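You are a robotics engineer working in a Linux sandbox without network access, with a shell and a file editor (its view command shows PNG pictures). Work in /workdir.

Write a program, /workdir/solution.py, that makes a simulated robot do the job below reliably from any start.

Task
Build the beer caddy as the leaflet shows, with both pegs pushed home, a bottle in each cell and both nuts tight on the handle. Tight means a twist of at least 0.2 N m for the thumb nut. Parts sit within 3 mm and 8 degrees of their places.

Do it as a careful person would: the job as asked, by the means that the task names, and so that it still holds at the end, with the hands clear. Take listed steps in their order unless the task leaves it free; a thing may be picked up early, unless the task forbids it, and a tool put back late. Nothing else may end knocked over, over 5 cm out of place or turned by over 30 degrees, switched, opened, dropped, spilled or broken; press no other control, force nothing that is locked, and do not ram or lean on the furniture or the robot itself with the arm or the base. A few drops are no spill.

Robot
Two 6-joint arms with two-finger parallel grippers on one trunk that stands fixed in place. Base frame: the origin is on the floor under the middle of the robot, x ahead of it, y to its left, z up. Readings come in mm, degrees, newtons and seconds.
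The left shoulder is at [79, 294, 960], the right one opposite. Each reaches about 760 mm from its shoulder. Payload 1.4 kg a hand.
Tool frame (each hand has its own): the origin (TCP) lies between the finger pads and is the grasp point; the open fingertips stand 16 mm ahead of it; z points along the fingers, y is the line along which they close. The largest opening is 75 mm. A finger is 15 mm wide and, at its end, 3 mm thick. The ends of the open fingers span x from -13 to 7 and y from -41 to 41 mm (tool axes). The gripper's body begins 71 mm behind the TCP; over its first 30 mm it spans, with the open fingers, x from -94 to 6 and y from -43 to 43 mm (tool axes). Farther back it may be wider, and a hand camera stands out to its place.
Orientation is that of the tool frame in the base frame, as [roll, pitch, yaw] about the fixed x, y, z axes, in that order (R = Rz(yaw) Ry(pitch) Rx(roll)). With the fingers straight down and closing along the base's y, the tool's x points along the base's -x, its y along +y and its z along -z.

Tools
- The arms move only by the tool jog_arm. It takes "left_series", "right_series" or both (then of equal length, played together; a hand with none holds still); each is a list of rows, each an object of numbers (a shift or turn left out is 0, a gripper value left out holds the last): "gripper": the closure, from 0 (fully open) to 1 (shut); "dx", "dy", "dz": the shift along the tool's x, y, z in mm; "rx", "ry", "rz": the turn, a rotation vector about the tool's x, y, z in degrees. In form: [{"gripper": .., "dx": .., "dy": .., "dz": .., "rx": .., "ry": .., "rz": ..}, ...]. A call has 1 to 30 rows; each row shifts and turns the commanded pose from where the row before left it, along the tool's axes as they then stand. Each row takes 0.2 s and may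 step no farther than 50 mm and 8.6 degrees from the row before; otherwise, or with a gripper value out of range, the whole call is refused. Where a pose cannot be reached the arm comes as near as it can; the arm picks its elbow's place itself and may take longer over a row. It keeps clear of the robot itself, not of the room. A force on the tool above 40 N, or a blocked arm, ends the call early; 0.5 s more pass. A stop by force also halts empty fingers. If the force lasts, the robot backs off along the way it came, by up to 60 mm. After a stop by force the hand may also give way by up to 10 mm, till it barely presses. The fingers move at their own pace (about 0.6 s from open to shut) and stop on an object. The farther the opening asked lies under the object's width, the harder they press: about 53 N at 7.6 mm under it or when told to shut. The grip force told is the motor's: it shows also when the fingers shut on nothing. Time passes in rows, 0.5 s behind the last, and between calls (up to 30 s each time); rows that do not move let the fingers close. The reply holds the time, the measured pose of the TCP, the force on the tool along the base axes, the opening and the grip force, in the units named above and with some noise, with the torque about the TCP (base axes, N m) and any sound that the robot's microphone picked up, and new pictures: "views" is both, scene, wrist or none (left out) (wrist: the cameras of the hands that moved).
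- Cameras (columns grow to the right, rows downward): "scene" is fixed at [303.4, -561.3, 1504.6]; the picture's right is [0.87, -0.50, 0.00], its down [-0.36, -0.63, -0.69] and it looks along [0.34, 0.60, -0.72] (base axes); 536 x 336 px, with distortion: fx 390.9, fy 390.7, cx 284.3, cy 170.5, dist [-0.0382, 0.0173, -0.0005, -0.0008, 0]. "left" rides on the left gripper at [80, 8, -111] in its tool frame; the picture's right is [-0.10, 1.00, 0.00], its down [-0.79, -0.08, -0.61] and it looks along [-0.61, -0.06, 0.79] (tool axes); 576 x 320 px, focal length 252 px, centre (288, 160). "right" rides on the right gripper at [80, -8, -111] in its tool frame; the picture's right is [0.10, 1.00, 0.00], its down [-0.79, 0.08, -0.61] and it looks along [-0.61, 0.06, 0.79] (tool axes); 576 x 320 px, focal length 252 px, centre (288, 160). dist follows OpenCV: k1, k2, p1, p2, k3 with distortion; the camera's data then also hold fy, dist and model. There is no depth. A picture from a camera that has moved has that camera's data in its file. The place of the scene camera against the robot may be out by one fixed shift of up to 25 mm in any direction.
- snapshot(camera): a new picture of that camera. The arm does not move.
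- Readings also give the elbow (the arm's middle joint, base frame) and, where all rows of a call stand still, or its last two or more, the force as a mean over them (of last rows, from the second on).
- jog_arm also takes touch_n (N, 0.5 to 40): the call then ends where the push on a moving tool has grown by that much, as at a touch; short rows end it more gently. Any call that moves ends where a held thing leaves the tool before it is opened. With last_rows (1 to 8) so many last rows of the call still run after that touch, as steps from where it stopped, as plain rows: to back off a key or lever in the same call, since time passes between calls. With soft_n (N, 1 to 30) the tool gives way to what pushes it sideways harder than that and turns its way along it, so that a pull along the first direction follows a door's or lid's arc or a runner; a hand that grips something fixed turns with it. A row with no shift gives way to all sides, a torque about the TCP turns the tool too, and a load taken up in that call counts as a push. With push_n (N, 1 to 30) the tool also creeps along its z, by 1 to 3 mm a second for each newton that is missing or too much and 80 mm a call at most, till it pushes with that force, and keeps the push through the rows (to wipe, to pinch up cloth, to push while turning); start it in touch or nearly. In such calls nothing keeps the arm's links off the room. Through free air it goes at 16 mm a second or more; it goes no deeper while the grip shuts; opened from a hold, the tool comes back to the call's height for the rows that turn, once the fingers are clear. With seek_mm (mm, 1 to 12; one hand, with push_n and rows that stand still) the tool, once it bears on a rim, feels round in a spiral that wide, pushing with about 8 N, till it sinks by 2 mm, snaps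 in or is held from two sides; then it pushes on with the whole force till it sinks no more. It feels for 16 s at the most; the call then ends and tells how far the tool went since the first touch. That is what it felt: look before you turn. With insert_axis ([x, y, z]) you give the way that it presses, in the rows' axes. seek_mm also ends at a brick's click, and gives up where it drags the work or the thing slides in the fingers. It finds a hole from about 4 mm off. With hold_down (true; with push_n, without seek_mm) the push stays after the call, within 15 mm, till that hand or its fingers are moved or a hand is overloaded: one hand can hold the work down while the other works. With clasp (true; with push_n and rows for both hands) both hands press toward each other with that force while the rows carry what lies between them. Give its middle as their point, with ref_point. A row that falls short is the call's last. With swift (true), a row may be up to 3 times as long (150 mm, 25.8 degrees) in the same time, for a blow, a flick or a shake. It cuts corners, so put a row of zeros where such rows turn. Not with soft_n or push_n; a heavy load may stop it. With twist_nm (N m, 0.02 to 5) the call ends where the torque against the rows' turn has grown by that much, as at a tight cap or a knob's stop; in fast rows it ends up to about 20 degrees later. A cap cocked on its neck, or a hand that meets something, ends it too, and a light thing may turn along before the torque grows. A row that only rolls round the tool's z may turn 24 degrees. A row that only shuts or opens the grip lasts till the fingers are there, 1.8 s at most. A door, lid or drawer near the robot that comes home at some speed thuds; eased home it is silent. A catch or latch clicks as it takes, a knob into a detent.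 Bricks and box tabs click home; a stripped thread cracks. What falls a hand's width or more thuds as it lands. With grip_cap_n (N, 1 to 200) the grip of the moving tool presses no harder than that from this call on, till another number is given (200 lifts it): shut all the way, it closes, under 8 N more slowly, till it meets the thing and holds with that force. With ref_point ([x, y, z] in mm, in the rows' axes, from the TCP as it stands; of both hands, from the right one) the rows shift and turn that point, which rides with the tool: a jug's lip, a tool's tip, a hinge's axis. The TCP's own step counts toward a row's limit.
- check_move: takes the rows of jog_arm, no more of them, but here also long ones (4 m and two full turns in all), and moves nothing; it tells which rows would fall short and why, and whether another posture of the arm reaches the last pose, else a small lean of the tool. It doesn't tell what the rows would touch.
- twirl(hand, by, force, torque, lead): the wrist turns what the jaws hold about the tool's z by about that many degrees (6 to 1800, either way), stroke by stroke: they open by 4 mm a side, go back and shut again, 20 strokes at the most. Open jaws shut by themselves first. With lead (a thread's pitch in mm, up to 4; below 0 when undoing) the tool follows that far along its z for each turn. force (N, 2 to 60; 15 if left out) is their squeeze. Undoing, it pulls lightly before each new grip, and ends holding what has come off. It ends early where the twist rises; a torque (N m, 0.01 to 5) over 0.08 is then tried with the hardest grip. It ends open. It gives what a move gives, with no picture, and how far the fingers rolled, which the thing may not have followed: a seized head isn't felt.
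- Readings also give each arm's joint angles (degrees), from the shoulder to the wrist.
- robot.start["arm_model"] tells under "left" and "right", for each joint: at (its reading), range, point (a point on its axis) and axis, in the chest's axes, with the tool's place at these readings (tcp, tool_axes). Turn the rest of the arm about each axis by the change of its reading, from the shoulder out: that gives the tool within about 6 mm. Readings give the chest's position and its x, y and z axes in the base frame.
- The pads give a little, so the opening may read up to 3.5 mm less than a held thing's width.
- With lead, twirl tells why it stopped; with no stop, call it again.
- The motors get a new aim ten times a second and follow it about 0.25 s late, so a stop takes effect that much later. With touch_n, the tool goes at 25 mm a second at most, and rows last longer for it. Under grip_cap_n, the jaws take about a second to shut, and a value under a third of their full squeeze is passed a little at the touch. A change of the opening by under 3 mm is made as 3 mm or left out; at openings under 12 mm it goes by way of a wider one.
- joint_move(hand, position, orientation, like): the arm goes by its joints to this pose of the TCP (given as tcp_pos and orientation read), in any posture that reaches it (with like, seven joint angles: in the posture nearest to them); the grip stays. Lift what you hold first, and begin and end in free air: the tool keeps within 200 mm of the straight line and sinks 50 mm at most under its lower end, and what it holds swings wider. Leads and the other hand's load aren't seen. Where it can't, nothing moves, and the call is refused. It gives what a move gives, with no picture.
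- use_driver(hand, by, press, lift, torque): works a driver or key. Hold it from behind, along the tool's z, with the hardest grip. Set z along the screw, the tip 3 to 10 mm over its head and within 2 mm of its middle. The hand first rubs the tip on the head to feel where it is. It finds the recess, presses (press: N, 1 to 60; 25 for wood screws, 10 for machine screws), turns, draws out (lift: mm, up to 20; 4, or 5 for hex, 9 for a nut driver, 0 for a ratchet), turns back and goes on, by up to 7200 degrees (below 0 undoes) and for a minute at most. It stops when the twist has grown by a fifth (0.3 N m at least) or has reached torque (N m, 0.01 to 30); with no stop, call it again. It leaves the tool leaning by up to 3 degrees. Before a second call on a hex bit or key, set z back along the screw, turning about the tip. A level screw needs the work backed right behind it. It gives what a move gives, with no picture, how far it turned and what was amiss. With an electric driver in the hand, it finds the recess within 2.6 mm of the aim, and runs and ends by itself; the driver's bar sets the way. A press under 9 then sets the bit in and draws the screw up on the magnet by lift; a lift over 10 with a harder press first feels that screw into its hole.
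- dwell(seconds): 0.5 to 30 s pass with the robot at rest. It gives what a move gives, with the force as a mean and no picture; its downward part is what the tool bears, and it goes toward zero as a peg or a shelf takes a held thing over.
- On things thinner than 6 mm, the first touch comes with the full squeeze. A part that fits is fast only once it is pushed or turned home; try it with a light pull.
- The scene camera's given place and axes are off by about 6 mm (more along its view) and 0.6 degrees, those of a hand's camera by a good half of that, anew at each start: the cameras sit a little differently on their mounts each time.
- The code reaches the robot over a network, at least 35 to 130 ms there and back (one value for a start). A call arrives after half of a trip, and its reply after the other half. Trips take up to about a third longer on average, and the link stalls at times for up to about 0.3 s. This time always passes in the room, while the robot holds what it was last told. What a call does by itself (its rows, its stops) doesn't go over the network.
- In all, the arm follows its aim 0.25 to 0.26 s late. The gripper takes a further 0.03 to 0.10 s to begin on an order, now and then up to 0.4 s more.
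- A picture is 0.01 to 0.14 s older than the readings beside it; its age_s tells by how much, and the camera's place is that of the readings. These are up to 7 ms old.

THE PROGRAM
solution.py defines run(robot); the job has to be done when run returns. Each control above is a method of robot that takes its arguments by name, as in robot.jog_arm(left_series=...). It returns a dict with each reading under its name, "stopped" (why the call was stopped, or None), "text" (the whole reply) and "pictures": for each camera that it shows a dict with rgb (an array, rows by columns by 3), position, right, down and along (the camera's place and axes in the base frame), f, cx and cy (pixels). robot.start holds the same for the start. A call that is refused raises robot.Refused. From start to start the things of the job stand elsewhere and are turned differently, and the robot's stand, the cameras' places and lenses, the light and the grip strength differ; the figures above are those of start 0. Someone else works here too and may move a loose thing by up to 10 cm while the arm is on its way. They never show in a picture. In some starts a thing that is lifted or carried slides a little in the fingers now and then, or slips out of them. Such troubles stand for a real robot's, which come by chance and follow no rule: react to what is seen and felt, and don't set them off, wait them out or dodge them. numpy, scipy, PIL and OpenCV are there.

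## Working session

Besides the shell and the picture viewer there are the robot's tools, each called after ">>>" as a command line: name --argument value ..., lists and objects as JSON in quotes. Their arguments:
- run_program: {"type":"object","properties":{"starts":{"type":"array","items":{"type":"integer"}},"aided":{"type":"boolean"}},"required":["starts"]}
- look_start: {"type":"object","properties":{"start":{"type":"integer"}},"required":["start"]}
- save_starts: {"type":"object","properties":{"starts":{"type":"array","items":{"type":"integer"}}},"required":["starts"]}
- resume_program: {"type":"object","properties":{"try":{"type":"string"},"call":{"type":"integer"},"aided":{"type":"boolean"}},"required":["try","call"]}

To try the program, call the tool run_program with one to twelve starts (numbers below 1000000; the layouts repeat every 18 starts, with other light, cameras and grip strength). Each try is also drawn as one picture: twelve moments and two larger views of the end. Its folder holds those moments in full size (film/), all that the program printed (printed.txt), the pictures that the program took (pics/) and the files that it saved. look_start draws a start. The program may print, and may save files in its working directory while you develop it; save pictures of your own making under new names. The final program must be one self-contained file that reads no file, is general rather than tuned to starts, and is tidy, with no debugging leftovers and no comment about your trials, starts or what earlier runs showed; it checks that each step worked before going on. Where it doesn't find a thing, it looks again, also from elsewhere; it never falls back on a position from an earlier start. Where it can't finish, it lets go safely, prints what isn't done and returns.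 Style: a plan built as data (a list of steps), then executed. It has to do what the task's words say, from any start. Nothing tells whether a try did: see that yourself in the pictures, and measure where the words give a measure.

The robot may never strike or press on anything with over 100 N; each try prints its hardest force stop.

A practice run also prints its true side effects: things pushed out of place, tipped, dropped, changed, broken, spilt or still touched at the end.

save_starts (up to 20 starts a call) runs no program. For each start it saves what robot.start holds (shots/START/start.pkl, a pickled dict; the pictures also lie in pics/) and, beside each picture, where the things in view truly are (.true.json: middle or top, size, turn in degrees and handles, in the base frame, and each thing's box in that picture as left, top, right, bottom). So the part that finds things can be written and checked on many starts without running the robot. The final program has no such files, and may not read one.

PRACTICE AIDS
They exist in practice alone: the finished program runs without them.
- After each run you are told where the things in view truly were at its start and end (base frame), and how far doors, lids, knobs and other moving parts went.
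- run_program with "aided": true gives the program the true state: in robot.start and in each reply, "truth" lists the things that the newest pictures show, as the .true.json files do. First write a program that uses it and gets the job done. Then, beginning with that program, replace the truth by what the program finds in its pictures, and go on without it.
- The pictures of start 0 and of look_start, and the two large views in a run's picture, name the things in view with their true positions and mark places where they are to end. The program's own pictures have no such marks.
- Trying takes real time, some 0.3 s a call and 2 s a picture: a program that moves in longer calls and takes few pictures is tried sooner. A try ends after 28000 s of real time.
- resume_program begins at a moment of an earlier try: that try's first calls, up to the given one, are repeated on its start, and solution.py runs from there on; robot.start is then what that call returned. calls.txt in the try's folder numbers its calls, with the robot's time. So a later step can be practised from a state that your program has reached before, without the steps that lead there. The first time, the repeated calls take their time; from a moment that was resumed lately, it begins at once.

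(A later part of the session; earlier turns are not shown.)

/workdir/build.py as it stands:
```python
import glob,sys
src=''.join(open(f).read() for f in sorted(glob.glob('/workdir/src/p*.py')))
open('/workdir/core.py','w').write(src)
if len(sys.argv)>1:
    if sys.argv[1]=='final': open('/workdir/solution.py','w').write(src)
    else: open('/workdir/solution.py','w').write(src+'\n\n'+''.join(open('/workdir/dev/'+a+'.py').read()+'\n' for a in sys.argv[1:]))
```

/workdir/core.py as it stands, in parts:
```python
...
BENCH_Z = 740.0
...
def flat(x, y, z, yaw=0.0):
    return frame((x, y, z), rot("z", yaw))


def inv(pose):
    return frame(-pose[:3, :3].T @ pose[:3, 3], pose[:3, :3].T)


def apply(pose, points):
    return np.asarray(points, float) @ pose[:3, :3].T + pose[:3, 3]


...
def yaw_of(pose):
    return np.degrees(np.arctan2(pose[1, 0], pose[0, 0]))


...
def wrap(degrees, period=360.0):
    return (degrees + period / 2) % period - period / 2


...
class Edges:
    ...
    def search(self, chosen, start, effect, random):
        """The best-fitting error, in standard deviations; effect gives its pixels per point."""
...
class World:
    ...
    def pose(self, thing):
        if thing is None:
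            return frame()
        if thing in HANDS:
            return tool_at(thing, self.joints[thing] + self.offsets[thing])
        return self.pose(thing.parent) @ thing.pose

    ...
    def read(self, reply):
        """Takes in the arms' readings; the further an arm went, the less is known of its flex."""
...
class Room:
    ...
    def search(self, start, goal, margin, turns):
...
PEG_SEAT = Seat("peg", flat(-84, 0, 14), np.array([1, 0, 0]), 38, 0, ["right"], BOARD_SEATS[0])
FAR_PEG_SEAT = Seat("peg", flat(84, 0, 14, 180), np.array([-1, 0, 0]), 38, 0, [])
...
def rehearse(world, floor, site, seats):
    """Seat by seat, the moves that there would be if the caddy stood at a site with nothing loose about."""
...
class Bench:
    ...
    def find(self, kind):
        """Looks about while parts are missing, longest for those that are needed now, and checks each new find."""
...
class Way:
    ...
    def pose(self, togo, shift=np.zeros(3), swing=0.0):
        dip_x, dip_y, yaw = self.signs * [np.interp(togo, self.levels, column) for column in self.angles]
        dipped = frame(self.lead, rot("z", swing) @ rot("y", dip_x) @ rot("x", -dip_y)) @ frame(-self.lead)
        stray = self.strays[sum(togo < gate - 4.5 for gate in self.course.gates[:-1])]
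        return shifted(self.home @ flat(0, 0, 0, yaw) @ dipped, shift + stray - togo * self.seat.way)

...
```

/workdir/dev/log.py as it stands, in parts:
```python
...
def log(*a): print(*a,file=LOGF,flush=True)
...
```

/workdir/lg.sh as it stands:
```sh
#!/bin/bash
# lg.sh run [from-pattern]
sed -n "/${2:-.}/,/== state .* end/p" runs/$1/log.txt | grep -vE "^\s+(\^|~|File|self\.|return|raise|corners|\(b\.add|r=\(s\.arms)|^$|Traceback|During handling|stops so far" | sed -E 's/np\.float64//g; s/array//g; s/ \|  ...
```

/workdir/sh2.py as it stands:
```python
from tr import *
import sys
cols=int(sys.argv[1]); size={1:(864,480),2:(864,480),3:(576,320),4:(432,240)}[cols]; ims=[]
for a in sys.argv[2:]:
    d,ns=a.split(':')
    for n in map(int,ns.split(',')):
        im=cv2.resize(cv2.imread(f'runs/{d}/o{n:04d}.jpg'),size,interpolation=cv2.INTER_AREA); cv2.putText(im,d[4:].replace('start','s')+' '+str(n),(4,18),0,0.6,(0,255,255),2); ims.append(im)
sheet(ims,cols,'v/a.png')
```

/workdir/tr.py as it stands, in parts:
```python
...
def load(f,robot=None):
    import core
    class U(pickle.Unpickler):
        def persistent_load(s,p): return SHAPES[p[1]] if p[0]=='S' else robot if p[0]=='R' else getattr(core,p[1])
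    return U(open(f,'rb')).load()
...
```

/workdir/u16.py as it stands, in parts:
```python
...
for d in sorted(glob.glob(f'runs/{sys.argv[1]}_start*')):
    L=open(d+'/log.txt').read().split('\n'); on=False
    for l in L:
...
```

View /workdir/v/a.png

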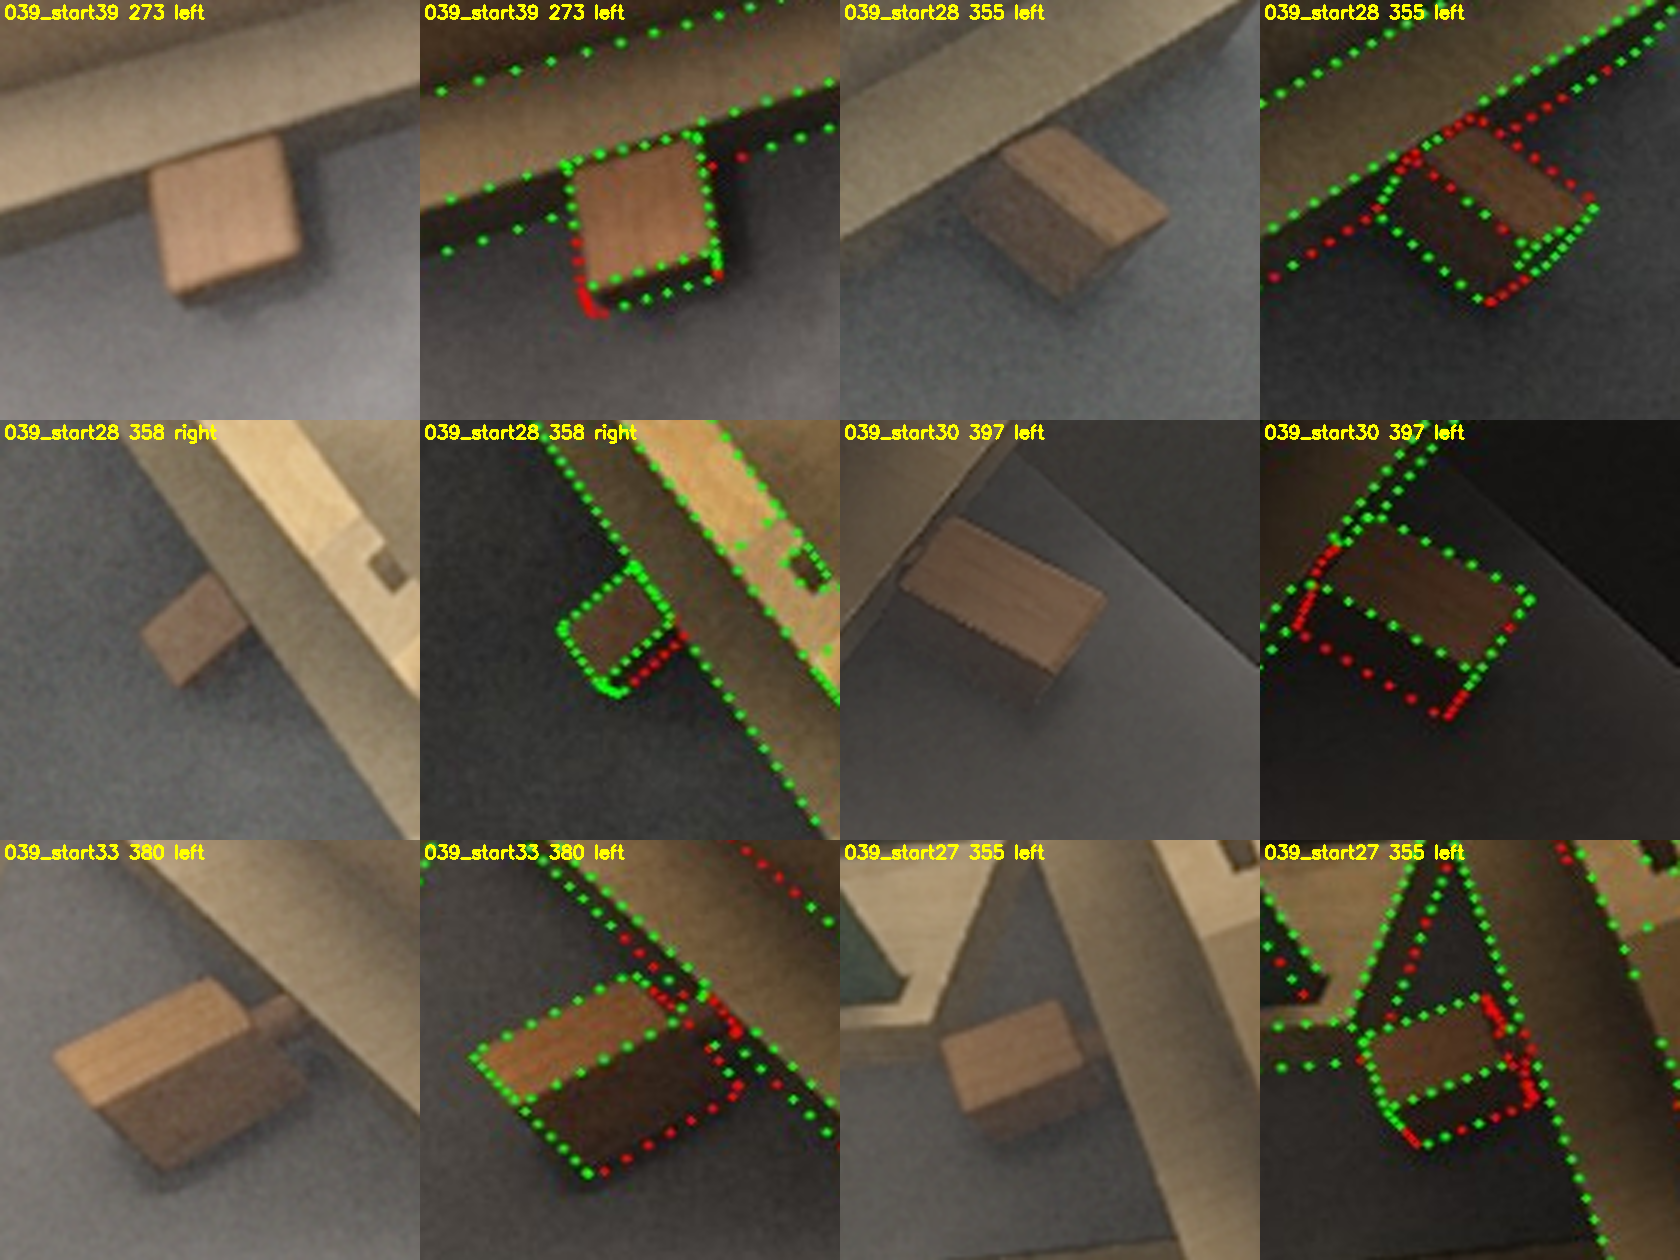

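```bash
cd /workdir && cat src/p1_geometry.py | sed -n 95,198p; cat src/p6_planning.py
```

```text
    rotation = from_rotvec(turn)
    return frame(point + rotation @ (pose[:3, 3] - point), rotation @ pose[:3, :3])


def yaw_of(pose):
    return np.degrees(np.arctan2(pose[1, 0], pose[0, 0]))


def tilt_of(pose):
    return np.degrees(np.arccos(np.clip(pose[2, 2], -1, 1)))


def wrap(degrees, period=360.0):
    return (degrees + period / 2) % period - period / 2


def norm(vector):
    return float(np.linalg.norm(vector))


def unit(vectors):
    return vectors / np.maximum(np.linalg.norm(vectors, axis=-1, keepdims=True), 1e-9)


def pointing(yaw=0.0, pitch=0.0, roll=0.0):
    """Tool axes with the fingers down, then swung forward by pitch and turned by yaw."""
    return rot("z", yaw) @ rot("y", -pitch) @ rot("x", roll) @ np.diag([-1.0, 1.0, -1.0])


# ---------------------------------------------------------------- the arms' kinematics

JOINT_LOW = np.array([-148.0, -88.0, 2.0, -88.0, 2.0, -118.0])
JOINT_HIGH = np.array([173.0, 118.0, 161.0, 88.0, 178.0, 118.0])
FLANGE_TO_TOOL = np.array([[0.0, 0.0, 1.0], [0.0, 1.0, 0.0], [-1.0, 0.0, 0.0]])
WRIST_TO_TCP = np.array([166.3, 0.0, -44.0])
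UPPER_ARM, FOREARM, WRIST_LINK = 264.0, np.array([245.0, 0.0, 60.0]), 74.0


def side_of(hand):
    return 1.0 if hand == "left" else -1.0


def other(hand):
    return HANDS[hand == "left"]


def arm_base(hand):
    return np.array([60.0, 300.0 * side_of(hand), 960.0])


def chain(hand, q):
    """The tool's pose, and each joint's place and axis, at the joint angles q."""
    s = side_of(hand)
    r1 = rot("z", -s * q[0])
    r2 = r1 @ rot("y", q[1])
    r3 = r2 @ rot("y", q[2] - 90)
    r4 = r3 @ rot("y", q[3])
    r5 = r4 @ rot("z", s * (q[4] - 90))
    r6 = r5 @ rot("x", -s * q[5])
    base = arm_base(hand)
    shoulder = base + 20 * r1[:, 0]
    elbow = shoulder + UPPER_ARM * r2[:, 2]
    bend = elbow + r3 @ FOREARM
    wrist = bend + WRIST_LINK * r4[:, 0]
    tool = frame(wrist + r6 @ WRIST_TO_TCP, r6 @ FLANGE_TO_TOOL)
    places = np.array([base, shoulder, elbow, bend, wrist, wrist])
    axes = np.array([-s * UP, r1[:, 1], r1[:, 1], r1[:, 1], s * r4[:, 2], -s * r5[:, 0]])
    return tool, places, axes


def link_frame(start, end, axis):
    along = unit(end - start)
    return frame((start + end) / 2, np.c_[along, axis, np.cross(along, axis)])


def tool_at(hand, q):
    return chain(hand, q)[0]


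def joints_for(hand, tool):
    """Joint angles for a pose of the tool; beyond the reach, those of the straight arm."""
    s = side_of(hand)
    flange = tool[:3, :3] @ FLANGE_TO_TOOL.T
    wrist = tool[:3, 3] - flange @ WRIST_TO_TCP - arm_base(hand)
    swing = np.degrees(np.arctan2(wrist[1], wrist[0]))
    local = rot("z", -swing) @ flange
    side = np.degrees(np.arcsin(np.clip(local[1, 0], -1, 1)))
    dip = np.arctan2(-local[2, 0], local[0, 0])
    rest = (rot("y", np.degrees(dip)) @ rot("z", side)).T @ local
    roll = np.degrees(np.arctan2(rest[2, 1], rest[1, 1]))
    out = np.hypot(wrist[0], wrist[1]) - 20 - WRIST_LINK * np.cos(dip)
    up = wrist[2] + WRIST_LINK * np.sin(dip)
    a, b, d = UPPER_ARM, norm(FOREARM), max(np.hypot(out, up), 20.0)
    lean = np.arctan2(out, up) - np.arccos(np.clip((a * a + d * d - b * b) / (2 * a * d), -1, 1))
    elbow = np.arccos(np.clip((d * d - a * a - b * b) / (2 * a * b), -1, 1)) + np.arctan2(60, 245)
    q2, q3 = np.degrees(lean), np.degrees(elbow)
    return np.array([-s * swing, q2, q3, np.degrees(dip) - q2 - q3 + 90, 90 + s * side, -s * roll])


def joint_room(q):
    """Degrees that are left to the nearest joint stop or to a straight elbow."""
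    room = np.minimum(q - JOINT_LOW, JOINT_HIGH - q)
    room[2] = min(room[2], (q[2] - 24.0) / 2)
    return room.min()


# ---------------------------------------------------------------- room to move, ways and viewpoints

LEVERS = np.array([8.0, 8.0, 7.0, 4.5, 3.2, 2.2])  # mm that the hand goes for a degree of each joint
ARMS_APART = 26.0  # the robot keeps this much more between its arms
TRUNK = (Shape().box((-300, 60), span(440), (0, 1100), ROBOT).box((-300, 163), span(1100), (780, 874), ROBOT)
         .box((0, 118), span(104, 300), (874, 1002), ROBOT).box((0, 118), span(104, -300), (874, 1002), ROBOT).finish())
# From the slat rack's middle: the bench; the wall, leaflet, brewing gear and hoses that border the work;
# and the space in which a bottle may stand that has not been found.
BENCH = Shape().box((-112, 600), (-1500, 225), (-60, -9), GREY).finish()
BORDER = (Shape().box((-600, 600), (225, 300), (-700, 900), GREY).box((520, 600), (-1500, 225), (0, 900), GREY)
          .prism([(345, 0), (440, 300), (520, 300), (520, 0)], 1, -500, 90, GREY)
          .box((178, 520), (-1500, -594), (0, 135), GREY).box((215, 520), (-1500, -680), (0, 300), GREY)
          .box((-66, 118), (-1500, -656), (0, 9), GREY).prism(ring(38, 16, (-27, -656)), 2, 0, 9, GREY)
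          .prism(ring(38, 16, (79, -656)), 2, 0, 9, GREY).finish())
UNSEEN = Shape().box(*WORKTOP.T, (0, 168), GREY).finish()


@functools.cache
def skin(shape, spacing):
    """Points all over a shape's surface."""
    points = [shape.corners]
    for piece in shape.solids:
        for a, b, c in piece.corners[ConvexHull(piece.corners).simplices]:
            n = int(2 * max(norm(a - b), norm(b - c), norm(c - a)) / spacing) + 1
            i, j = np.triu_indices(n + 1)
            points.append(a + np.outer(i, b - a) / n + np.outer(j - i, c - a) / n)
    points = np.vstack(points)
    first = np.unique(np.floor(points / spacing), axis=0, return_index=True)[1]
    return np.unique(np.vstack([shape.corners, points[first]]).round(1), axis=0)


def skins(bodies, spacing=11.0):
    return [apply(pose, skin(shape, spacing)) for shape, pose in bodies]


class Solids:
    """Bodies packed for quick questions about distances and lines of sight."""

    def __init__(self, bodies):
        pieces = [(number, piece, pose) for number, (shape, pose) in enumerate(bodies)
                  for piece in shape.solids if piece.material != HOLE]
        normals = [piece.normals @ pose[:3, :3].T for _, piece, pose in pieces]
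        offsets = [piece.offsets + turned @ pose[:3, 3] for (_, piece, pose), turned in zip(pieces, normals)]
        corners = [apply(pose, piece.corners) for _, piece, pose in pieces]
        self.low, self.high = np.array([c.min(0) for c in corners]), np.array([c.max(0) for c in corners])
        self.size, self.owner = len(bodies), np.array([number for number, *_ in pieces])
        self.counts = np.array([len(turned) for turned in normals])
        self.planes = np.c_[np.vstack(normals), -np.concatenate(offsets)].astype(np.float32)

    def near(self, points, reach):
        chosen = ((self.low < points.max(0) + reach) & (self.high > points.min(0) - reach)).all(1)
        counts = self.counts[chosen]
        return self.owner[chosen], self.planes[np.repeat(chosen, self.counts)], np.cumsum(counts) - counts

    def gaps(self, points, most=40.0):
        """For each body, how near the nearest of the points comes to it."""
        owner, planes, starts = self.near(points, most)
        gaps = np.full(self.size, most)
        if len(starts):
            heights = planes[:, :3] @ points.T.astype(np.float32) + planes[:, 3:]
            np.minimum.at(gaps, owner, np.maximum.reduceat(heights, starts).min(1))
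        return gaps

    def in_sight(self, eye, points):
        _, planes, starts = self.near(np.vstack([points, eye]), 0)
        if not len(starts):
            return np.ones(len(points), bool)
        rate = planes[:, :3] @ (points - eye - 2 * unit(points - eye)).T.astype(np.float32)
        cross = -(planes[:, :3] @ eye + planes[:, 3])[:, None] / np.where(np.abs(rate) < 1e-6, 1e-6, rate)
        entry = np.maximum.reduceat(np.where(rate < 0, cross, 0), starts)
        leave = np.minimum.reduceat(np.where(rate >= 0, cross, 1), starts)
        return ~(np.maximum(entry, 0) < np.minimum(leave, 1)).any(0)


class Room:
    """The space that one arm has among all that it must not touch.

    loaded: with what the hand carries; others: the joint angles to reckon with for the other arm."""

    def __init__(self, world, hand, opening=None, ignore=(), extra=(), loaded=True, others=None):
        self.world, self.hand, held = world, hand, world.held(hand)
        self.load = [(held.shape, held.pose)] if held and loaded else []
        self.gripper = gripper_bodies(hand, world.opening[hand] if opening is None else opening)
        self.parts = skins(self.gripper + self.load)
        self.things = [thing for thing in world.things if thing is not held and thing not in ignore]
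        self.bodies = [(thing.shape, world.pose(thing)) for thing in self.things] + list(extra)
        arm = [body for joints in ([world.joints[other(hand)]] if others is None else others)
               for body in world.arm_bodies(other(hand), joints, world.opening[other(hand)])]
        self.other_arm = slice(len(self.bodies), len(self.bodies) + len(arm))
        self.bodies += arm
        if world.bench is not None:
            self.bodies += [(BORDER, world.bench), (BENCH, world.bench)]
        unseen = [(UNSEEN, world.bench)] * (sum(bottle.found_from is None for bottle in world.all("bottle")) < 4)
        if world.bench is None:
            unseen = [(UNSEEN, raised(AHEAD, 75))]
        self.solids, self.trunk = Solids(self.bodies + unseen), Solids([(TRUNK, frame())])
        self.overlooked = None

    def overlook(self, thing):
        """Until further notice, this thing is the one to be touched."""
        self.overlooked = self.things.index(thing) if thing in self.things else None

    def gaps(self, joints):
        tool = self.world.tool_for(self.hand, joints)
        _, places, axes = chain(self.hand, joints + self.world.offsets[self.hand])
        wrist = apply(link_frame(places[3], places[4], axes[1]), skin(SHAPES["wrist"], 16.0))
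        links = np.vstack([np.linspace(places[2], places[3], 7), places[4], (places[3] + places[4]) / 2])
        most = 40.0 + ARMS_APART * (self.other_arm.stop > self.other_arm.start)
        gaps = [self.solids.gaps(apply(tool, points), most) for points in self.parts]
        gaps = np.min(gaps + [self.solids.gaps(links, most + 42) - 42, self.solids.gaps(wrist, most + 6) - 6], axis=0)
        gaps[self.other_arm] -= ARMS_APART
        if self.overlooked is not None:
            gaps[self.overlooked] = gaps.max()
        as_read = apply(tool_at(self.hand, joints), np.vstack(self.parts[2:4]))  # the robot guards its body by the readings
        return np.append(gaps, min(self.trunk.gaps(as_read)[0] + 2, self.trunk.gaps(links, 85.0)[0] - 45))

    def clearance(self, joints):
        return float(self.gaps(joints).min())

    def judge(self, tools, margin=None):
        """The cost of having the tool at these poses, and the loose things that are in its way."""
        margin = margin or self.world.margin
        joints = [self.world.joints_to(self.hand, tool) for tool in tools]
        spare = min(map(joint_room, joints))
        if spare < margin - 1.5:
            return np.inf, []
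        gaps = np.min([self.gaps(angles) for angles in joints], axis=0)
        loose = [n for n, thing in enumerate(self.things) if is_loose(thing) and gaps[n] < margin + 3]
        free = np.delete(gaps, loose).min()
        cost = 4 / (min(spare, 20) + 1) + 6 / min(free, 20) + 3 * len(loose) if free >= margin else np.inf
        return cost, [self.things[n] for n in loose]

    def way_out(self, joints, enough=24.0):
        """Joint angles along the straight line that best leads the hand out of a tight place."""
        tool, now = self.world.tool_for(self.hand, joints), self.gaps(joints)
        best, back = (min(now.min(), enough), []), -tool[:3, 2]
        for direction in unit(np.vstack([back, UP, back + UP, back + UP + lift(ring(1.5, 8), 2, 0)])):
            way = []
            while len(way) < 15 and best[0] < enough - len(way) / 5:
                way = way + [self.world.joints_to(self.hand, shifted(tool, 10 * (len(way) + 1) * direction))]
                gaps = self.gaps(way[-1])
                if joint_room(way[-1]) < min(joint_room(joints), 0) or (gaps < np.minimum(now, 7) - 1.5).any():
                    break
                best = max(best, (min(gaps.min(), enough) - len(way) / 5, way), key=lambda entry: entry[0])
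        return best[1]

    def way(self, start, goal):
        """Joint angles that lead from start to goal by straight stretches, as clear of everything as can be."""
        if joint_room(goal) < -1.5:
            raise NoWay(f"the {self.hand} arm does not reach so far")
        out, back = [start] + self.way_out(start, 18), [goal] + self.way_out(goal, 18)
        way = self.search(start, goal, 22.0, 0)
        for margin in (22.0, 10.0):
            middle = None if way else self.search(out[-1], back[-1], margin, 400)
            way = out[:-1] + middle + back[-2::-1] if middle else way
        if not way:
            raise NoWay(f"the {self.hand} arm has no free way")
        return way

    def search(self, start, goal, margin, turns):
        ends = [(end, self.gaps(end) - 1.5) for end in (start, goal)]

        def tilt(joints):
            return tilt_of(self.world.tool_for(self.hand, joints) @ self.load[0][1]) if self.load else 0

        def reach(a, b):
            """How far along the stretch from a to b the arm is free."""
            length, share = max(norm((b - a) * LEVERS), 1e-6), 0.0
            while share < 1:
                joints = a + share * (b - a)
                need = np.min([gaps + margin / 150 * norm((joints - end) * LEVERS) for end, gaps in ends], axis=0)
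                spare = (self.gaps(joints) - np.minimum(need, margin)).min()
                if spare < 0 or tilt(joints) > most_tilt:
                    return max(share - 20 / length, 0.0)
                share += (spare + 6) / length
            return 1.0

        most_tilt = max(tilt(start), tilt(goal)) + 25
        if reach(start, goal) == 1:
            return [start, goal]
        trees, random = ([[start]], [[goal]]), self.world.random
        for turn in range(turns):
            aim = self.detour(start, goal, turn)
            branches = []
            for tree in trees[::1 if turn % 2 else -1]:
                branch = min(tree, key=lambda way: norm((way[-1] - aim) * LEVERS))
                share = reach(branch[-1], aim)
                aim = branch[-1] + share * (aim - branch[-1])
                branches.append(branch + [aim])
                if share > 0:
                    tree.append(branches[-1])
            if share == 1:
                first, second = branches[::1 if turn % 2 else -1]
                return shortened(first + second[-2::-1], reach, random)
        return None

    def detour(self, start, goal, turn):
        """Joint angles to try a way through: mostly higher than the straight stretch, wider each turn."""
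        random = self.world.random
        tool = between(tool_at(self.hand, start), tool_at(self.hand, goal), np.clip(random.uniform(-0.3, 1.3), 0, 1))
        size = random.uniform(0.2, 1) * min(1 + turn / 60, 3)
        shift = size * (random.normal(size=3) * 45 + 70 * UP)
        tool = frame(tool[:3, 3] + shift, from_rotvec(size * random.normal(size=3) * [5, 5, 12]) @ tool[:3, :3])
        return np.clip(joints_for(self.hand, tool), JOINT_LOW + [3, 3, 26, 3, 8, 3], JOINT_HIGH - [3, 3, 3, 3, 8, 3])


def shortened(way, reach, random):
    for _ in range(4):
        corners = [way[0]]
        for here, after in zip(way[1:], way[2:]):
            corners += [here] * bool(reach(corners[-1], after) < 1)
        way = corners + way[-1:]
        if len(way) <= 3:
            break
        i = random.integers(len(way) - 3)
        middle = (way[i + 1] + way[i + 2]) / 2
        if reach(way[i], middle) == 1 and reach(middle, way[i + 3]) == 1:
            way[i + 1:i + 3] = [middle]
    return way


class Outlook:
    """Chooses from where a hand's camera is to look."""

    def __init__(self, world, hand, **room):
        self.world, self.hand, self.room = world, hand, Room(world, hand, **room)
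        self.mount, self.solids = world.camera[hand].pose, Solids(Room(world, hand).bodies + [(TRUNK, frame())])
        self.screen = Solids([(shape, inv(self.mount) @ pose) for shape, pose in self.room.gripper[:3] + self.room.load])

    def shown(self, camera, points):
        local = apply(inv(camera), points)
        shown = (np.abs(local[:, :2]) < local[:, 2:] * [1.05, 0.57]).all(1) & (local[:, 2] > 50)
        shown[shown] = self.screen.in_sight(np.zeros(3), local[shown])
        shown[shown] = self.solids.in_sight(camera[:3, 3], points[shown])
        return shown

    def telling(self, camera, thing, point):
        """The information that a picture would give on a thing's shift and turn at a point."""
        pose = self.world.pose(thing)
        places, tangents, labels = thing.shape.edge_points(apply(inv(pose), camera[:3, 3]))
        places, tangents = apply(pose, places), tangents @ pose[:3, :3].T
        shown = self.shown(camera, places)
        rays, labels = places[shown] - camera[:3, 3], labels[shown]
        pull = np.cross(unit(rays), tangents[shown]) * 252 / (rays @ camera[:3, 2:3])
        effect = np.c_[pull, np.radians(np.cross(places[shown] - point, pull))]
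        weight = thing.shape.spacing / 10 / (0.12 + 0.015 * np.bincount(labels, minlength=1)[labels])
        return (effect.T * weight) @ effect + np.eye(6) * 1e-3

    def choose(self, point, cost, farthest=420):
        """Joint angles from which the camera faces a point, in the order of their cost."""
        world, random, found = self.world, self.world.random, []

        def judge(sight):
            azimuth, elevation, distance, across, down, roll = sight
            line = rot("z", azimuth) @ rot("y", elevation)
            turn = line @ rot("y", 90) @ rot("z", 90 + roll) @ rot("y", across) @ rot("x", down)
            camera = frame(point - distance * line[:, 0], turn)
            joints = world.joints_to(self.hand, camera @ inv(self.mount))
            if joint_room(joints) > 4 and distance > 110 and self.room.clearance(joints) > 24:
                way = norm((joints - world.joints[self.hand]) * LEVERS)
                found.append((cost(camera) + way / 4000, tuple(sight), joints))

        for _ in range(4000):
            if len(found) < 50:
                judge(random.uniform([-120, 5, 130, -38, -22, -40], [120, 85, farthest, 38, 22, 40]))
        for _ in range(70 * bool(found)):
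            best = sorted(found, key=lambda entry: entry[0])[random.integers(min(3, len(found)))]
            judge(best[1] + random.normal(size=6) * [8, 6, 20, 8, 6, 10])
        return [joints for *_, joints in sorted(found, key=lambda entry: entry[0])]

    def on_pair(self, thing, bases, point, weights):
        """Views that tell most on how a thing's point stands to the others; weights tell what matters."""
        known = np.linalg.inv(self.world.doubt(thing, bases[0], point) + np.eye(6) * 1e-4)

        def cost(camera):
            noise = np.linalg.inv(self.telling(camera, thing, point))
            noise += np.linalg.inv(sum(self.telling(camera, base, point) for base in bases))
            ray = point - camera[:3, 3]
            noise[:3, :3] += (ray @ ray * np.eye(3) + 30 * np.outer(ray, ray)) * 0.0005 ** 2
            return np.log(np.diag(np.linalg.inv(known + np.linalg.inv(noise))) @ np.square(weights)) / 2

        return self.choose(point, cost)

    def on_points(self, points, weights):
        """Views that show most of some points, and from near."""
        def cost(camera):
            nearness = np.minimum(330 / np.linalg.norm(points - camera[:3, 3], axis=1), 1) ** 2
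            return -np.log((weights * nearness) @ self.shown(camera, points) + 1e-3)

        return self.choose(points[self.world.random.choice(len(points), p=weights / weights.sum())], cost)
```

```bash
cd /workdir && python build.py && cat > u18.py <<'EOF'
from tr import *
import sys
# which board was held in slides after the first peg
for d in sorted(glob.glob('runs/039_start*')):
    L=open(d+'/log.txt').read()
    m=re.search(r'== state (\d+) \S+ step 3 True',L)
    if not m: continue
    n3=int(m[1]); b,_=load(f'{d}/s{n3:04d}.pkl'); w=b.world; F=w.pose(b.floor)
    out=[]; seg=L[m.end():L.find('step 4 True')]
    sites=re.findall(r'slide \(array\(\[(.*?)\]\), (-?\d+)\)',seg); gr=re.findall(r"grasp \('(\w+)', 'end board', array\(\[(.*?)\]\)",seg)
    P=F@flat(0,0,0,0); pegend=-1
    for (s,y),(h,g) in zip(sites,gr):
        g=np.array(eval(g)); end=np.sign(apply(inv(P),g)[0]); out.append((h,'pegged' if end==pegend else 'free',round(wrap(float(y)-yaw_of(P)))))
        if len(out)==1:
            # names were turned end for end
            pass
        P=flat(*eval(s),float(y))
        if len(out)==1: pegend=1; out[-1]=(h,out[-1][1],round(wrap(float(y)-yaw_of(F)-180)))
    print(d[-7:],out)
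EOF
OMP_NUM_THREADS=1 python u18.py
cat > u19.py <<'EOF'
from tr import *
import sys
b,_=load(sys.argv[1]); w=b.world; fl=b.floor
print(w.bench[:3,3], w.pose(fl)[:3,3])
far=FAR_PEG_SEAT._replace(hands=['left'])
for yaw in range(40,150,10):
    print('yaw',yaw,'rows y=-150..150, cols x=350..600')
    rows=[]
    for y in range(-150,151,50):
        r=''
        for x in range(350,601,50):
            site=flat(x,y,BENCH_Z,yaw)
            a=list(rehearse(w,fl,site,[PEG_SEAT,far]))
            r+='.RLB'[bool(a[0])+2*bool(a[1])]
        rows.append(r)
    print('   ','  '.join(rows))
EOF
OMP_NUM_THREADS=1 python u19.py runs/039_start39/s0178.pkl
```

```text
start18 [('left', 'free', -68), ('right', 'pegged', -80)]
start25 [('left', 'pegged', -78), ('right', 'pegged', -60)]
start27 [('left', 'pegged', -52), ('left', 'pegged', -38), ('right', 'free', -45)]
start28 [('left', 'pegged', -53), ('right', 'pegged', -78)]
start30 [('left', 'pegged', -81), ('right', 'pegged', -76)]
start31 [('left', 'pegged', -66)]
start32 [('left', 'pegged', -100), ('right', 'pegged', -56)]
start33 [('left', 'free', -77), ('right', 'pegged', -81)]
start34 [('left', 'pegged', -92), ('right', 'pegged', -54)]
start35 [('left', 'pegged', -80), ('right', 'pegged', -66)]
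start39 [('left', 'pegged', -30), ('right', 'pegged', -49)]
[359.57 276.64 740.01] [356.48  45.8  740.01]
yaw 40 rows y=-150..150, cols x=350..600
    ......  ......  ...R..  ..RRRR  ..RRRR  ..RRRR  ..RRRR
yaw 50 rows y=-150..150, cols x=350..600
    L....R  L.....  L.....  L.R...  .RRRRR  .RRRRR  .RRRRR
yaw 60 rows y=-150..150, cols x=350..600
    LL..R.  LL...R  LL...R  .R...R  .RR..R  RRRRRR  RRRRRR
yaw 70 rows y=-150..150, cols x=350..600
    LLL.R.  LLL.R.  LLL...  RLL.RR  R.L..R  RRRRRR  RRRRRR
yaw 80 rows y=-150..150, cols x=350..600
    LLLL..  LLLL..  .LLL..  ..LBR.  ..LBRR  RRRRRR  RRRRR.
yaw 90 rows y=-150..150, cols x=350..600
    LLLLL.  ..LLL.  ..LBL.  ..RBL.  ..RBB.  RRRRR.  RRRRR.
yaw 100 rows y=-150..150, cols x=350..600
    LLLLL.  ...LLL  ...LLL  ..RLLL  .RRRLL  RRRR..  RRRR..
yaw 110 rows y=-150..150, cols x=350..600
    LLLLLL  L...LL  L...LL  .R..LL  RRR.LL  RRR...  RRR...
yaw 120 rows y=-150..150, cols x=350..600
    LLLLLL  LLLLLL  .L...L  RR...L  RR...L  RR....  RR....
yaw 130 rows y=-150..150, cols x=350..600
    .LLLLL  .LLLLL  .LL...  R.....  R.....  R.....  ......
yaw 140 rows y=-150..150, cols x=350..600
    ..LLLL  ..LLLL  ..LLLL  ..LL..  ......  ......  ......
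```

```bash
cd /workdir && python - <<'EOF'
import json,glob
for f in glob.glob('/workdir/shots/3/pics/*.true.json'):
    for t in json.load(open(f))['things']:
        if 'peg' in t['name']: print(t)
EOF
for s in 18 39 28 30 33 34; do echo "--- $s"; grep -E "slide |== state.*step" runs/039_start$s/log.txt | sed -n '/step 5 /,$p' | sed -E 's/np\.float64//g; s/array//g; s/ +/ /g; s/== state [0-9]+ t=[0-9.]+ step//; s/ True//' | tr '\n' ' '; echo; done; ls runs/039_start39 | grep -v -E "^[ows][0-9]"; ls runs/039_start39/film
```

```text
{'name': 'locking peg', 'centre': [430.0, -194.0, 749.0], 'size': [18.0, 18.0, 60.0], 'yaw': -113.0, 'tilt': 90, 'foot_top_z': [740.0, 758.0], 'box': [327, 217, 334, 231]}
{'name': 'locking peg', 'centre': [408.0, -114.0, 749.0], 'size': [18.0, 18.0, 60.0], 'yaw': -86.0, 'tilt': 90, 'foot_top_z': [740.0, 758.0], 'box': [310, 205, 321, 219]}
{'name': 'locking peg', 'centre': [430.0, -194.0, 749.0], 'size': [18.0, 18.0, 60.0], 'yaw': -113.0, 'tilt': 90, 'foot_top_z': [740.0, 758.0], 'box': [209, 99, 249, 124]}
{'name': 'locking peg', 'centre': [408.0, -114.0, 749.0], 'size': [18.0, 18.0, 60.0], 'yaw': -86.0, 'tilt': 90, 'foot_top_z': [740.0, 758.0], 'box': [261, 93, 301, 109]}
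{'name': 'locking peg', 'centre': [430.0, -194.0, 749.0], 'size': [18.0, 18.0, 60.0], 'yaw': -113.0, 'tilt': 90, 'foot_top_z': [740.0, 758.0], 'box': [70, 130, 111, 146]}
{'name': 'locking peg', 'centre': [408.0, -114.0, 749.0], 'size': [18.0, 18.0, 60.0], 'yaw': -86.0, 'tilt': 90, 'foot_top_z': [740.0, 758.0], 'box': [107, 116, 145, 131]}
--- 18
 5  6  7  8  9  10  11  12  13  14  15  16  17  18  19 
--- 39
 5  6  7  8  9  10  11  12  13  14  15  16  17  18  19 
--- 28
 5  6  7  8  9  10  11  12  13  14  15  16  17  18  19 
--- 30
 5  6  7  8  9  10  11  12  13  14  15  16  17  18  19 
--- 33
 5  6  7  8  9  10  11  12  13  14  15  16  17  18  19 
--- 34
 5  6  7 
calls.pkl
calls.txt
film
film.png
log.txt
pics
printed.txt
solution.py
00_0s.png
01_58s.png
02_109s.png
03_169s.png
04_276s.png
05_430s.png
06_672s.png
07_884s.png
08_1092s.png
09_1278s.png
10_1572s.png
11_1860s.png
```

```bash
cd /workdir && cat src/p5_finding.py
```

```text
# ---------------------------------------------------------------- finding and following things

# What is looked for: its colour, how many there are, the turns to try, and its members as
# (kind, x, y, z, yaw). The parts that stand in racks are looked for together with their racks.
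Sought = namedtuple("Sought", "material count yaws members")
SOUGHT = [
    Sought(GREEN, 1, range(-9, 10, 3), [
        ("slat rack", 0, 0, 0, 0), ("slat", -52, 0, 4, -90), ("slat", 0, 0, 4, -90),
        ("forked divider", 52, 0, 4, -90), ("board rack", 183, 20, 0, 0),
        ("end board", 183, -12, 4, 90), ("end board", 183, 52, 4, -90)]),
    Sought(PALE, 1, range(0, 180, 9), [("floor", 0, 0, 0, 0)]),
    Sought(BROWN, 1, range(-15, 16, 5), [("divider stand", 0, 0, 0, 0), ("notched divider", 0, 0, 4, 0)]),
    Sought(BRASS, 4, [0], [("bottle", 0, 0, 0, 0)]),
    Sought(BROWN, 1, range(0, 180, 6), [("handle", 0, 0, 0, 0)]),
    Sought(BROWN, 2, range(0, 360, 15), [("peg", 0, 0, 9, 0)]),
    Sought(BRASS, 2, [0], [("nut", 0, 0, 0, 0)]),
]
RACKS = ("slat rack", "board rack", "divider stand")
WORKTOP = np.array([(-112.0, -660.0), (385.0, 225.0)])  # corners, from the slat rack's middle
AHEAD = flat(390, 290, BENCH_Z)  # until that rack is found: puts the worktop squarely before the robot
ON_BENCH = spread(1, z=0.04, tilt=0.03, yaw=0.7)  # how a thing slides on the bench
SLID = np.array([1.5, 0.02, 1.5, 0.05, 2.0, 0.05])  # how it slides between the fingers, along the tool's axes


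def soft(values, width):
    return 0.5 + 0.5 * np.tanh(values / (2 * width))


def colour_maps(view, free):
    """For each material, how well each pixel's colour suits it, judged against the grey bench."""
    logs = np.log(cv2.GaussianBlur(view.rgb.astype(np.float32), (0, 0), 0.8) + 8)
    hues = np.stack([logs[..., 0] - logs[..., 2], logs[..., 1] - logs[..., 0]], axis=2)
    grey = free & (np.abs(hues[..., 0] - 0.07) < 0.2) & (np.abs(hues[..., 1] + 0.03) < 0.1)
    warm, green = np.moveaxis(hues - (np.median(hues[grey], axis=0) if grey.any() else 0), 2, 0)
    red, wood = -green - 0.39 * warm, soft(warm - 0.2, 0.04)
    glare = soft(logs[..., :2].min(2) - 5.42, 0.03) * soft(warm - 0.02, 0.02)
    greens = cv2.morphologyEx(soft(green - 0.09, 0.02), cv2.MORPH_CLOSE, np.ones((7, 7)))
    return {GREEN: greens,
            PALE: np.maximum(glare, wood * soft(0.03 - red, 0.012) * soft(0.75 - warm, 0.05)),
            BROWN: soft(warm - 0.36, 0.06) * soft(red + 0.003, 0.012) * soft(0.36 - red, 0.02),
            BRASS: np.maximum(glare, wood * soft(-0.04 - red, 0.015))}


def template(sought, random):
    """Points inside the pieces of the sought colour, and a fence of points round them."""
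    pieces = [apply(flat(*place), piece.corners) for kind, *place in sought.members
              for piece in SHAPES[kind].solids if piece.material == sought.material]
    inside = np.vstack([random.dirichlet(np.full(len(corners), 1.5 / len(corners)), 48 // len(pieces)) @ corners
                        for corners in pieces])
    corners = np.vstack(pieces)
    swollen = (corners[:, None, :2] + ring(6.0, 8)).reshape(-1, 2)
    hull = swollen[ConvexHull(swollen).vertices]
    hull = np.vstack([hull, hull[:1]])
    run = np.r_[0, np.cumsum(np.linalg.norm(np.diff(hull, axis=0), axis=1))]
    fence = np.c_[tuple(np.interp(np.arange(24) * run[-1] / 24, run, column) for column in hull.T)]
    return np.vstack([inside, lift(fence, 2, corners[:, 2].min()), lift(fence, 2, corners[:, 2].max())])


def colour_guesses(world, view, camera, sought, colour, hits):
    """Poses on the bench at which the sought thing's colour fills its outline, with scores, best first."""
    points = template(sought, world.random)
    inside = points[:-48]
    middle = inside[np.linalg.norm(inside - inside.mean(0), axis=1).argmin()]
    known = (hits.owner >= 0) & (hits.material == sought.material)
    rows, columns = np.nonzero((colour > 0.6) & ~known)
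    rays = view.rays(np.c_[columns, rows]) @ camera[:3, :3].T
    rays = rays[rays[:, 2] < -0.1]
    places = camera[:2, 3] + rays[:, :2] * (BENCH_Z + middle[2] - camera[2, 3]) / rays[:, 2:]
    low, high = ((170, -480), (870, 520)) if world.bench is None else world.bench[:2, 3] + WORKTOP + [(0, 0), (15, 0)]
    places = np.unique(np.round(places[((places > low) & (places < high)).all(1)] / 3) * 3, axis=0)
    places = world.random.permutation(places)[:30000 // max(len(sought.yaws), 10)]
    to_camera = inv(camera).astype(np.float32)

    def score(places, yaw):
        local = (points - [*middle[:2], 0]) @ (to_camera[:3, :3] @ rot("z", yaw)).T
        seen = (apply(to_camera, lift(places, 2, BENCH_Z))[:, None] + local).astype(np.float32)
        pixels = view.project(seen)
        column, row = np.moveaxis(np.clip(np.rint(pixels), 0, view.size - 1).astype(int), 2, 0)
        hidden = ~view.holds(pixels, 0) | known[row, column]
        hidden |= (hits.owner[row, column] >= 0) & (hits.depth[row, column] < seen[..., 2])
        values = colour[row, column]
        filled = np.where(hidden, 0.3, values)[:, :-48].mean(1)
        fence = np.where(hidden, 0.2, values)[:, -48:].reshape(len(places), 2, 24).min(1).mean(1)
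        return filled - 1.5 * fence

    if not len(places):
        return
    scores = np.array([score(places, yaw) for yaw in sought.yaws])
    while scores.max() > 0.4:
        turn, best = np.unravel_index(scores.argmax(), scores.shape)
        near = places[best] + world.random.normal(size=(150, 2)) * 3
        yaws = [sought.yaws[turn] + step for step in ((-6, -3, 0, 3, 6) if len(sought.yaws) > 1 else (0,))]
        fine = np.array([score(near, yaw) for yaw in yaws])
        step, nearest = np.unravel_index(fine.argmax(), fine.shape)
        yield flat(*near[nearest], BENCH_Z, yaws[step]) @ frame((-middle[0], -middle[1], 0)), fine.max()
        alike = np.abs(wrap(np.array(sought.yaws) - sought.yaws[turn], 180)) < 40
        scores[np.ix_(alike, np.linalg.norm(places - places[best], axis=1) < 30)] = 0


def try_guess(world, hand, view, sought, pose, colour_score):
    """Keeps a guess if the picture shows the edges of such a thing there."""
    before = world.snapshot()
    (kind, *place), *others = sought.members
    group = [world.add(kind, pose @ flat(*place), EXACT)]
    camera, errors = world.locate(world.camera[hand])
    ray = pose[:3, 3] - camera[:3, 3]
    errors = carried(errors, ray)
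    errors[:3] -= np.outer(ray / ray[2], errors[2])
    errors[3:5] = 0
    world.tie(group[0], errors)
    world.loosen(group[0], ON_BENCH * [6, 6, 1, 1, 1, 0 if len(sought.yaws) == 1 else 7])
    for kind, *place in others:
        doubt = spread(3, z=0.04, tilt=0.03, yaw=0.5) if kind in RACKS else spread(1, tilt=0.4, yaw=0.4)
        group.append(world.add(kind, flat(*place), doubt, group[0]))
    scores = np.array([(0, 0), *world.fit(hand, view, group).values()])
    there = world.pose(group[0])[:2, 3]
    crowded = any(thing.parent is None and thing not in group and norm(thing.pose[:2, 3] - there) < 20
                  for thing in world.things)
    agreement, outline = scores.T
    if (crowded or outline.sum() < 5 or (agreement[outline > 25] < 0.4).any()
            or np.average(agreement, weights=outline) < 0.76 - 0.25 * colour_score):
        world.restore(before)
        return False
    if group[0].kind == "slat rack":
        world.bench = world.pose(group[0])
    elif group[0].kind != "floor":
        group[0].found_from = camera[:3, 3]
    return True


def missing(world):
    return [sought for sought in SOUGHT if len(world.all(sought.members[-1][0])) < sought.count]


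def doubtful(world):
    return [thing for thing in world.things if thing.found_from is not None]


def find_missing(world, hand, view):
    """Looks through a view for all that has not been found yet or has been lost."""
    hits = None
    for sought in missing(world):
        for _ in range(sought.count):
            camera = world.pose(world.camera[hand])
            if hits is None:
                grid = np.mgrid[1:view.size[1]:3, 1:view.size[0]:3]
                coarse = cast(view, camera, world.bodies(hand)[1], grid[::-1].reshape(2, -1).T.astype(float))
                fine = np.ix_(np.arange(view.size[1]) // 3, np.arange(view.size[0]) // 3)
                hits = Hits(*(column.reshape(grid[0].shape)[fine] for column in coarse[:3]), None, None)
                colours = colour_maps(view, hits.material == GREY)
            guesses = colour_guesses(world, view, camera, sought, colours[sought.material], hits)
            if not any(try_guess(world, hand, view, sought, *guess) for guess in itertools.islice(guesses, 4)):
                break
            hits = None
            if sought not in missing(world):
                break


def is_loose(thing):
    return thing.parent is None and thing.kind not in RACKS and thing.kind != "floor"


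def members(world, root):
    return [root] + [thing for thing in world.things if thing.parent is root]


def root_of(world, thing):
    """The thing on the bench, or in a hand, that carries this one."""
    return root_of(world, thing.parent) if thing.parent in world.things else thing


def mean_score(scores, things):
    """The mean agreement of some things, and the amount of their outline."""
    agreement, outline = np.array([(0, 1e-6)] + [scores[thing] for thing in things if thing in scores]).T
    return np.average(agreement, weights=outline), outline.sum()


def unsettle(world, root, mm):
    """Allows that a thing has slid by so much, on the bench or between the fingers."""
    if root.parent is None:
        world.loosen(root, ON_BENCH * [mm, mm, 1, 1, 1, mm])
    else:
        world.loosen(root, SLID * mm / 2, world.pose(root.parent))


def fit_widely(world, hand, view, group, flex=0.0):
    """Fits a group; what agrees badly is tried again with more doubt, and the better fit is kept.

    flex is the share of that doubt that also falls on the camera's own place."""
    before, families = world.snapshot(), {}
    for thing in group:
        families.setdefault(root_of(world, thing), []).append(thing)
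    scores = world.fit(hand, view, group)
    for mm in (4, 12):
        poor = [root for root, family in families.items()
                for agreement, outline in [mean_score(scores, family)] if agreement < 0.58 and outline > 8]
        if not poor:
            break
        best, doubted = world.snapshot(), sum((families[root] for root in poor), [])
        world.restore(before)
        world.loosen(world.flex[hand], FLEX * mm * flex)
        for root in poor:
            unsettle(world, root, mm)
        wider = world.fit(hand, view, group)
        if (mean_score(wider, doubted)[0] > max(mean_score(scores, doubted)[0] + 0.1, 0.5)
                and mean_score(wider, group)[0] > mean_score(scores, group)[0]):
            scores = wider
        else:
            world.restore(best)
    return scores


def absorb(world, hand, view, watched=()):
    """Learns what a view shows; gives the agreement and the outline seen for each thing in it."""
    if world.held(hand) is None and world.opening[hand] > 15:
        world.fit(hand, view, world.fingers[hand], 0.6)
    steady = [thing for thing in world.things if thing not in watched and not is_loose(thing)]
    scores = fit_widely(world, hand, view, steady, 0.17) if steady else {}
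    for thing in list(watched) + [thing for thing in world.things if is_loose(thing) and thing not in watched]:
        scores.update(world.fit(hand, view, [thing]) if thing.seat else fit_widely(world, hand, view, [thing]))
    for root in [thing for thing in world.things if thing.parent is None]:
        family = members(world, root)
        agreement, outline = mean_score(scores, family)
        if agreement > 0.5:
            root.misses = 0
            if root in doubtful(world) and outline > 6 and norm(world.pose(world.camera[hand])[:3, 3] - root.found_from) > 80:
                root.found_from = None
        elif agreement < 0.33 and outline > 6:
            root.misses += 2 if agreement < 0.15 and outline > 40 else 1
        as_found = any([kind for kind, *_ in sought.members] == [thing.kind for thing in family] for sought in SOUGHT)
        if root.misses >= 2 and as_found:
            world.things = [thing for thing in world.things if thing not in family]
    find_missing(world, hand, view)
    world.bench = world.pose(world.all("slat rack")[0]) if world.all("slat rack") else None
    return scores
```

```bash
cd /workdir && W=200 ./lg.sh 039_start29 "step 1 True" | head -30; tail -8 runs/039_start29/calls.txt | cut -c1-250
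```

```text
== state 41 t=73.3 step 1 True
[41 73s] grasp ('left', 'end board', ([603., 332., 744.]), (1.6))
[41 73s] rest right
 look 43 right 0.1s bottle:0.43/4
 look 45 left 0.1s end bo:0.63/56
 look 47 left 0.1s end bo:0.68/71
 move 50 left rows 8 err [3.1 0.7 4.7] [ 0.1 -0.7 -0.1] F [ 1.2 0. -2. ] w 4.4
TROUBLE 2 Changed('a part has slipped out of the fingers') add>fetch>take>look>look
== state 51 t=90.0 trouble 2
recover end board
 look 52 left 0.0s 
 look 53 right 0.1s board :0.42/11
TROUBLE 2 IndexError('list index out of range') add>fetch
== state 53 t=90.0 trouble 2
 if not b.carry_out(PLAN[i],seats_from(i)): print('GAVE UP at',i); break
 ok=_carry(s,step._replace(action=action,title='%d'%i),seats); save(s,'step %d %s'%(i,ok)); return ok
 step.action(self, seats)
 try: step.action(b,seats)
 hand = next((hand for hand in HANDS if world.held(hand)), None) or self.fetch(seats)
 elif uses and is_loose(things[0]):
IndexError: list index out of range
== state 53 t=90.0 end
46 84.3 s jog_arm
47 84.4 s snapshot
48 86.4 s jog_arm
49 87.6 s jog_arm
50 90.0 s jog_arm
51 90.0 s snapshot
52 90.1 s snapshot
53 90.2 s snapshot
```

```bash
cd /workdir && python sh2.py 2 039_start29:45,47,52,53; python - <<'EOF'
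import pickle,numpy as np
for c in pickle.load(open('/workdir/runs/039_start29/calls.pkl','rb'))[-4:]:
    r=c['reply']; print(c['n'],c['opening'],r['left_gripper_width'],r['left_finger_force'],r['left_tcp_pos'],r['left_orientation'],r['left_ft_force'],r['stopped'])
EOF
```

```text
46 None 29.6 0.2 [574.7, 323.2, 935.5] [179.6, 53.4, 179.5] [-0.8, -0.1, 1.0] None
48 None 29.6 0.1 [593.3, 319.9, 923.3] [180.0, 53.1, 179.8] [-1.3, 0.1, -0.4] None
49 0 11.6 58.3 [594.0, 320.2, 924.1] [179.5, 53.3, 179.7] [-1.7, 0.1, 0.2] None
50 None 4.4 57.9 [596.9, 320.9, 973.8] [179.4, 54.0, 179.5] [1.2, 0.0, -2.0] None
```

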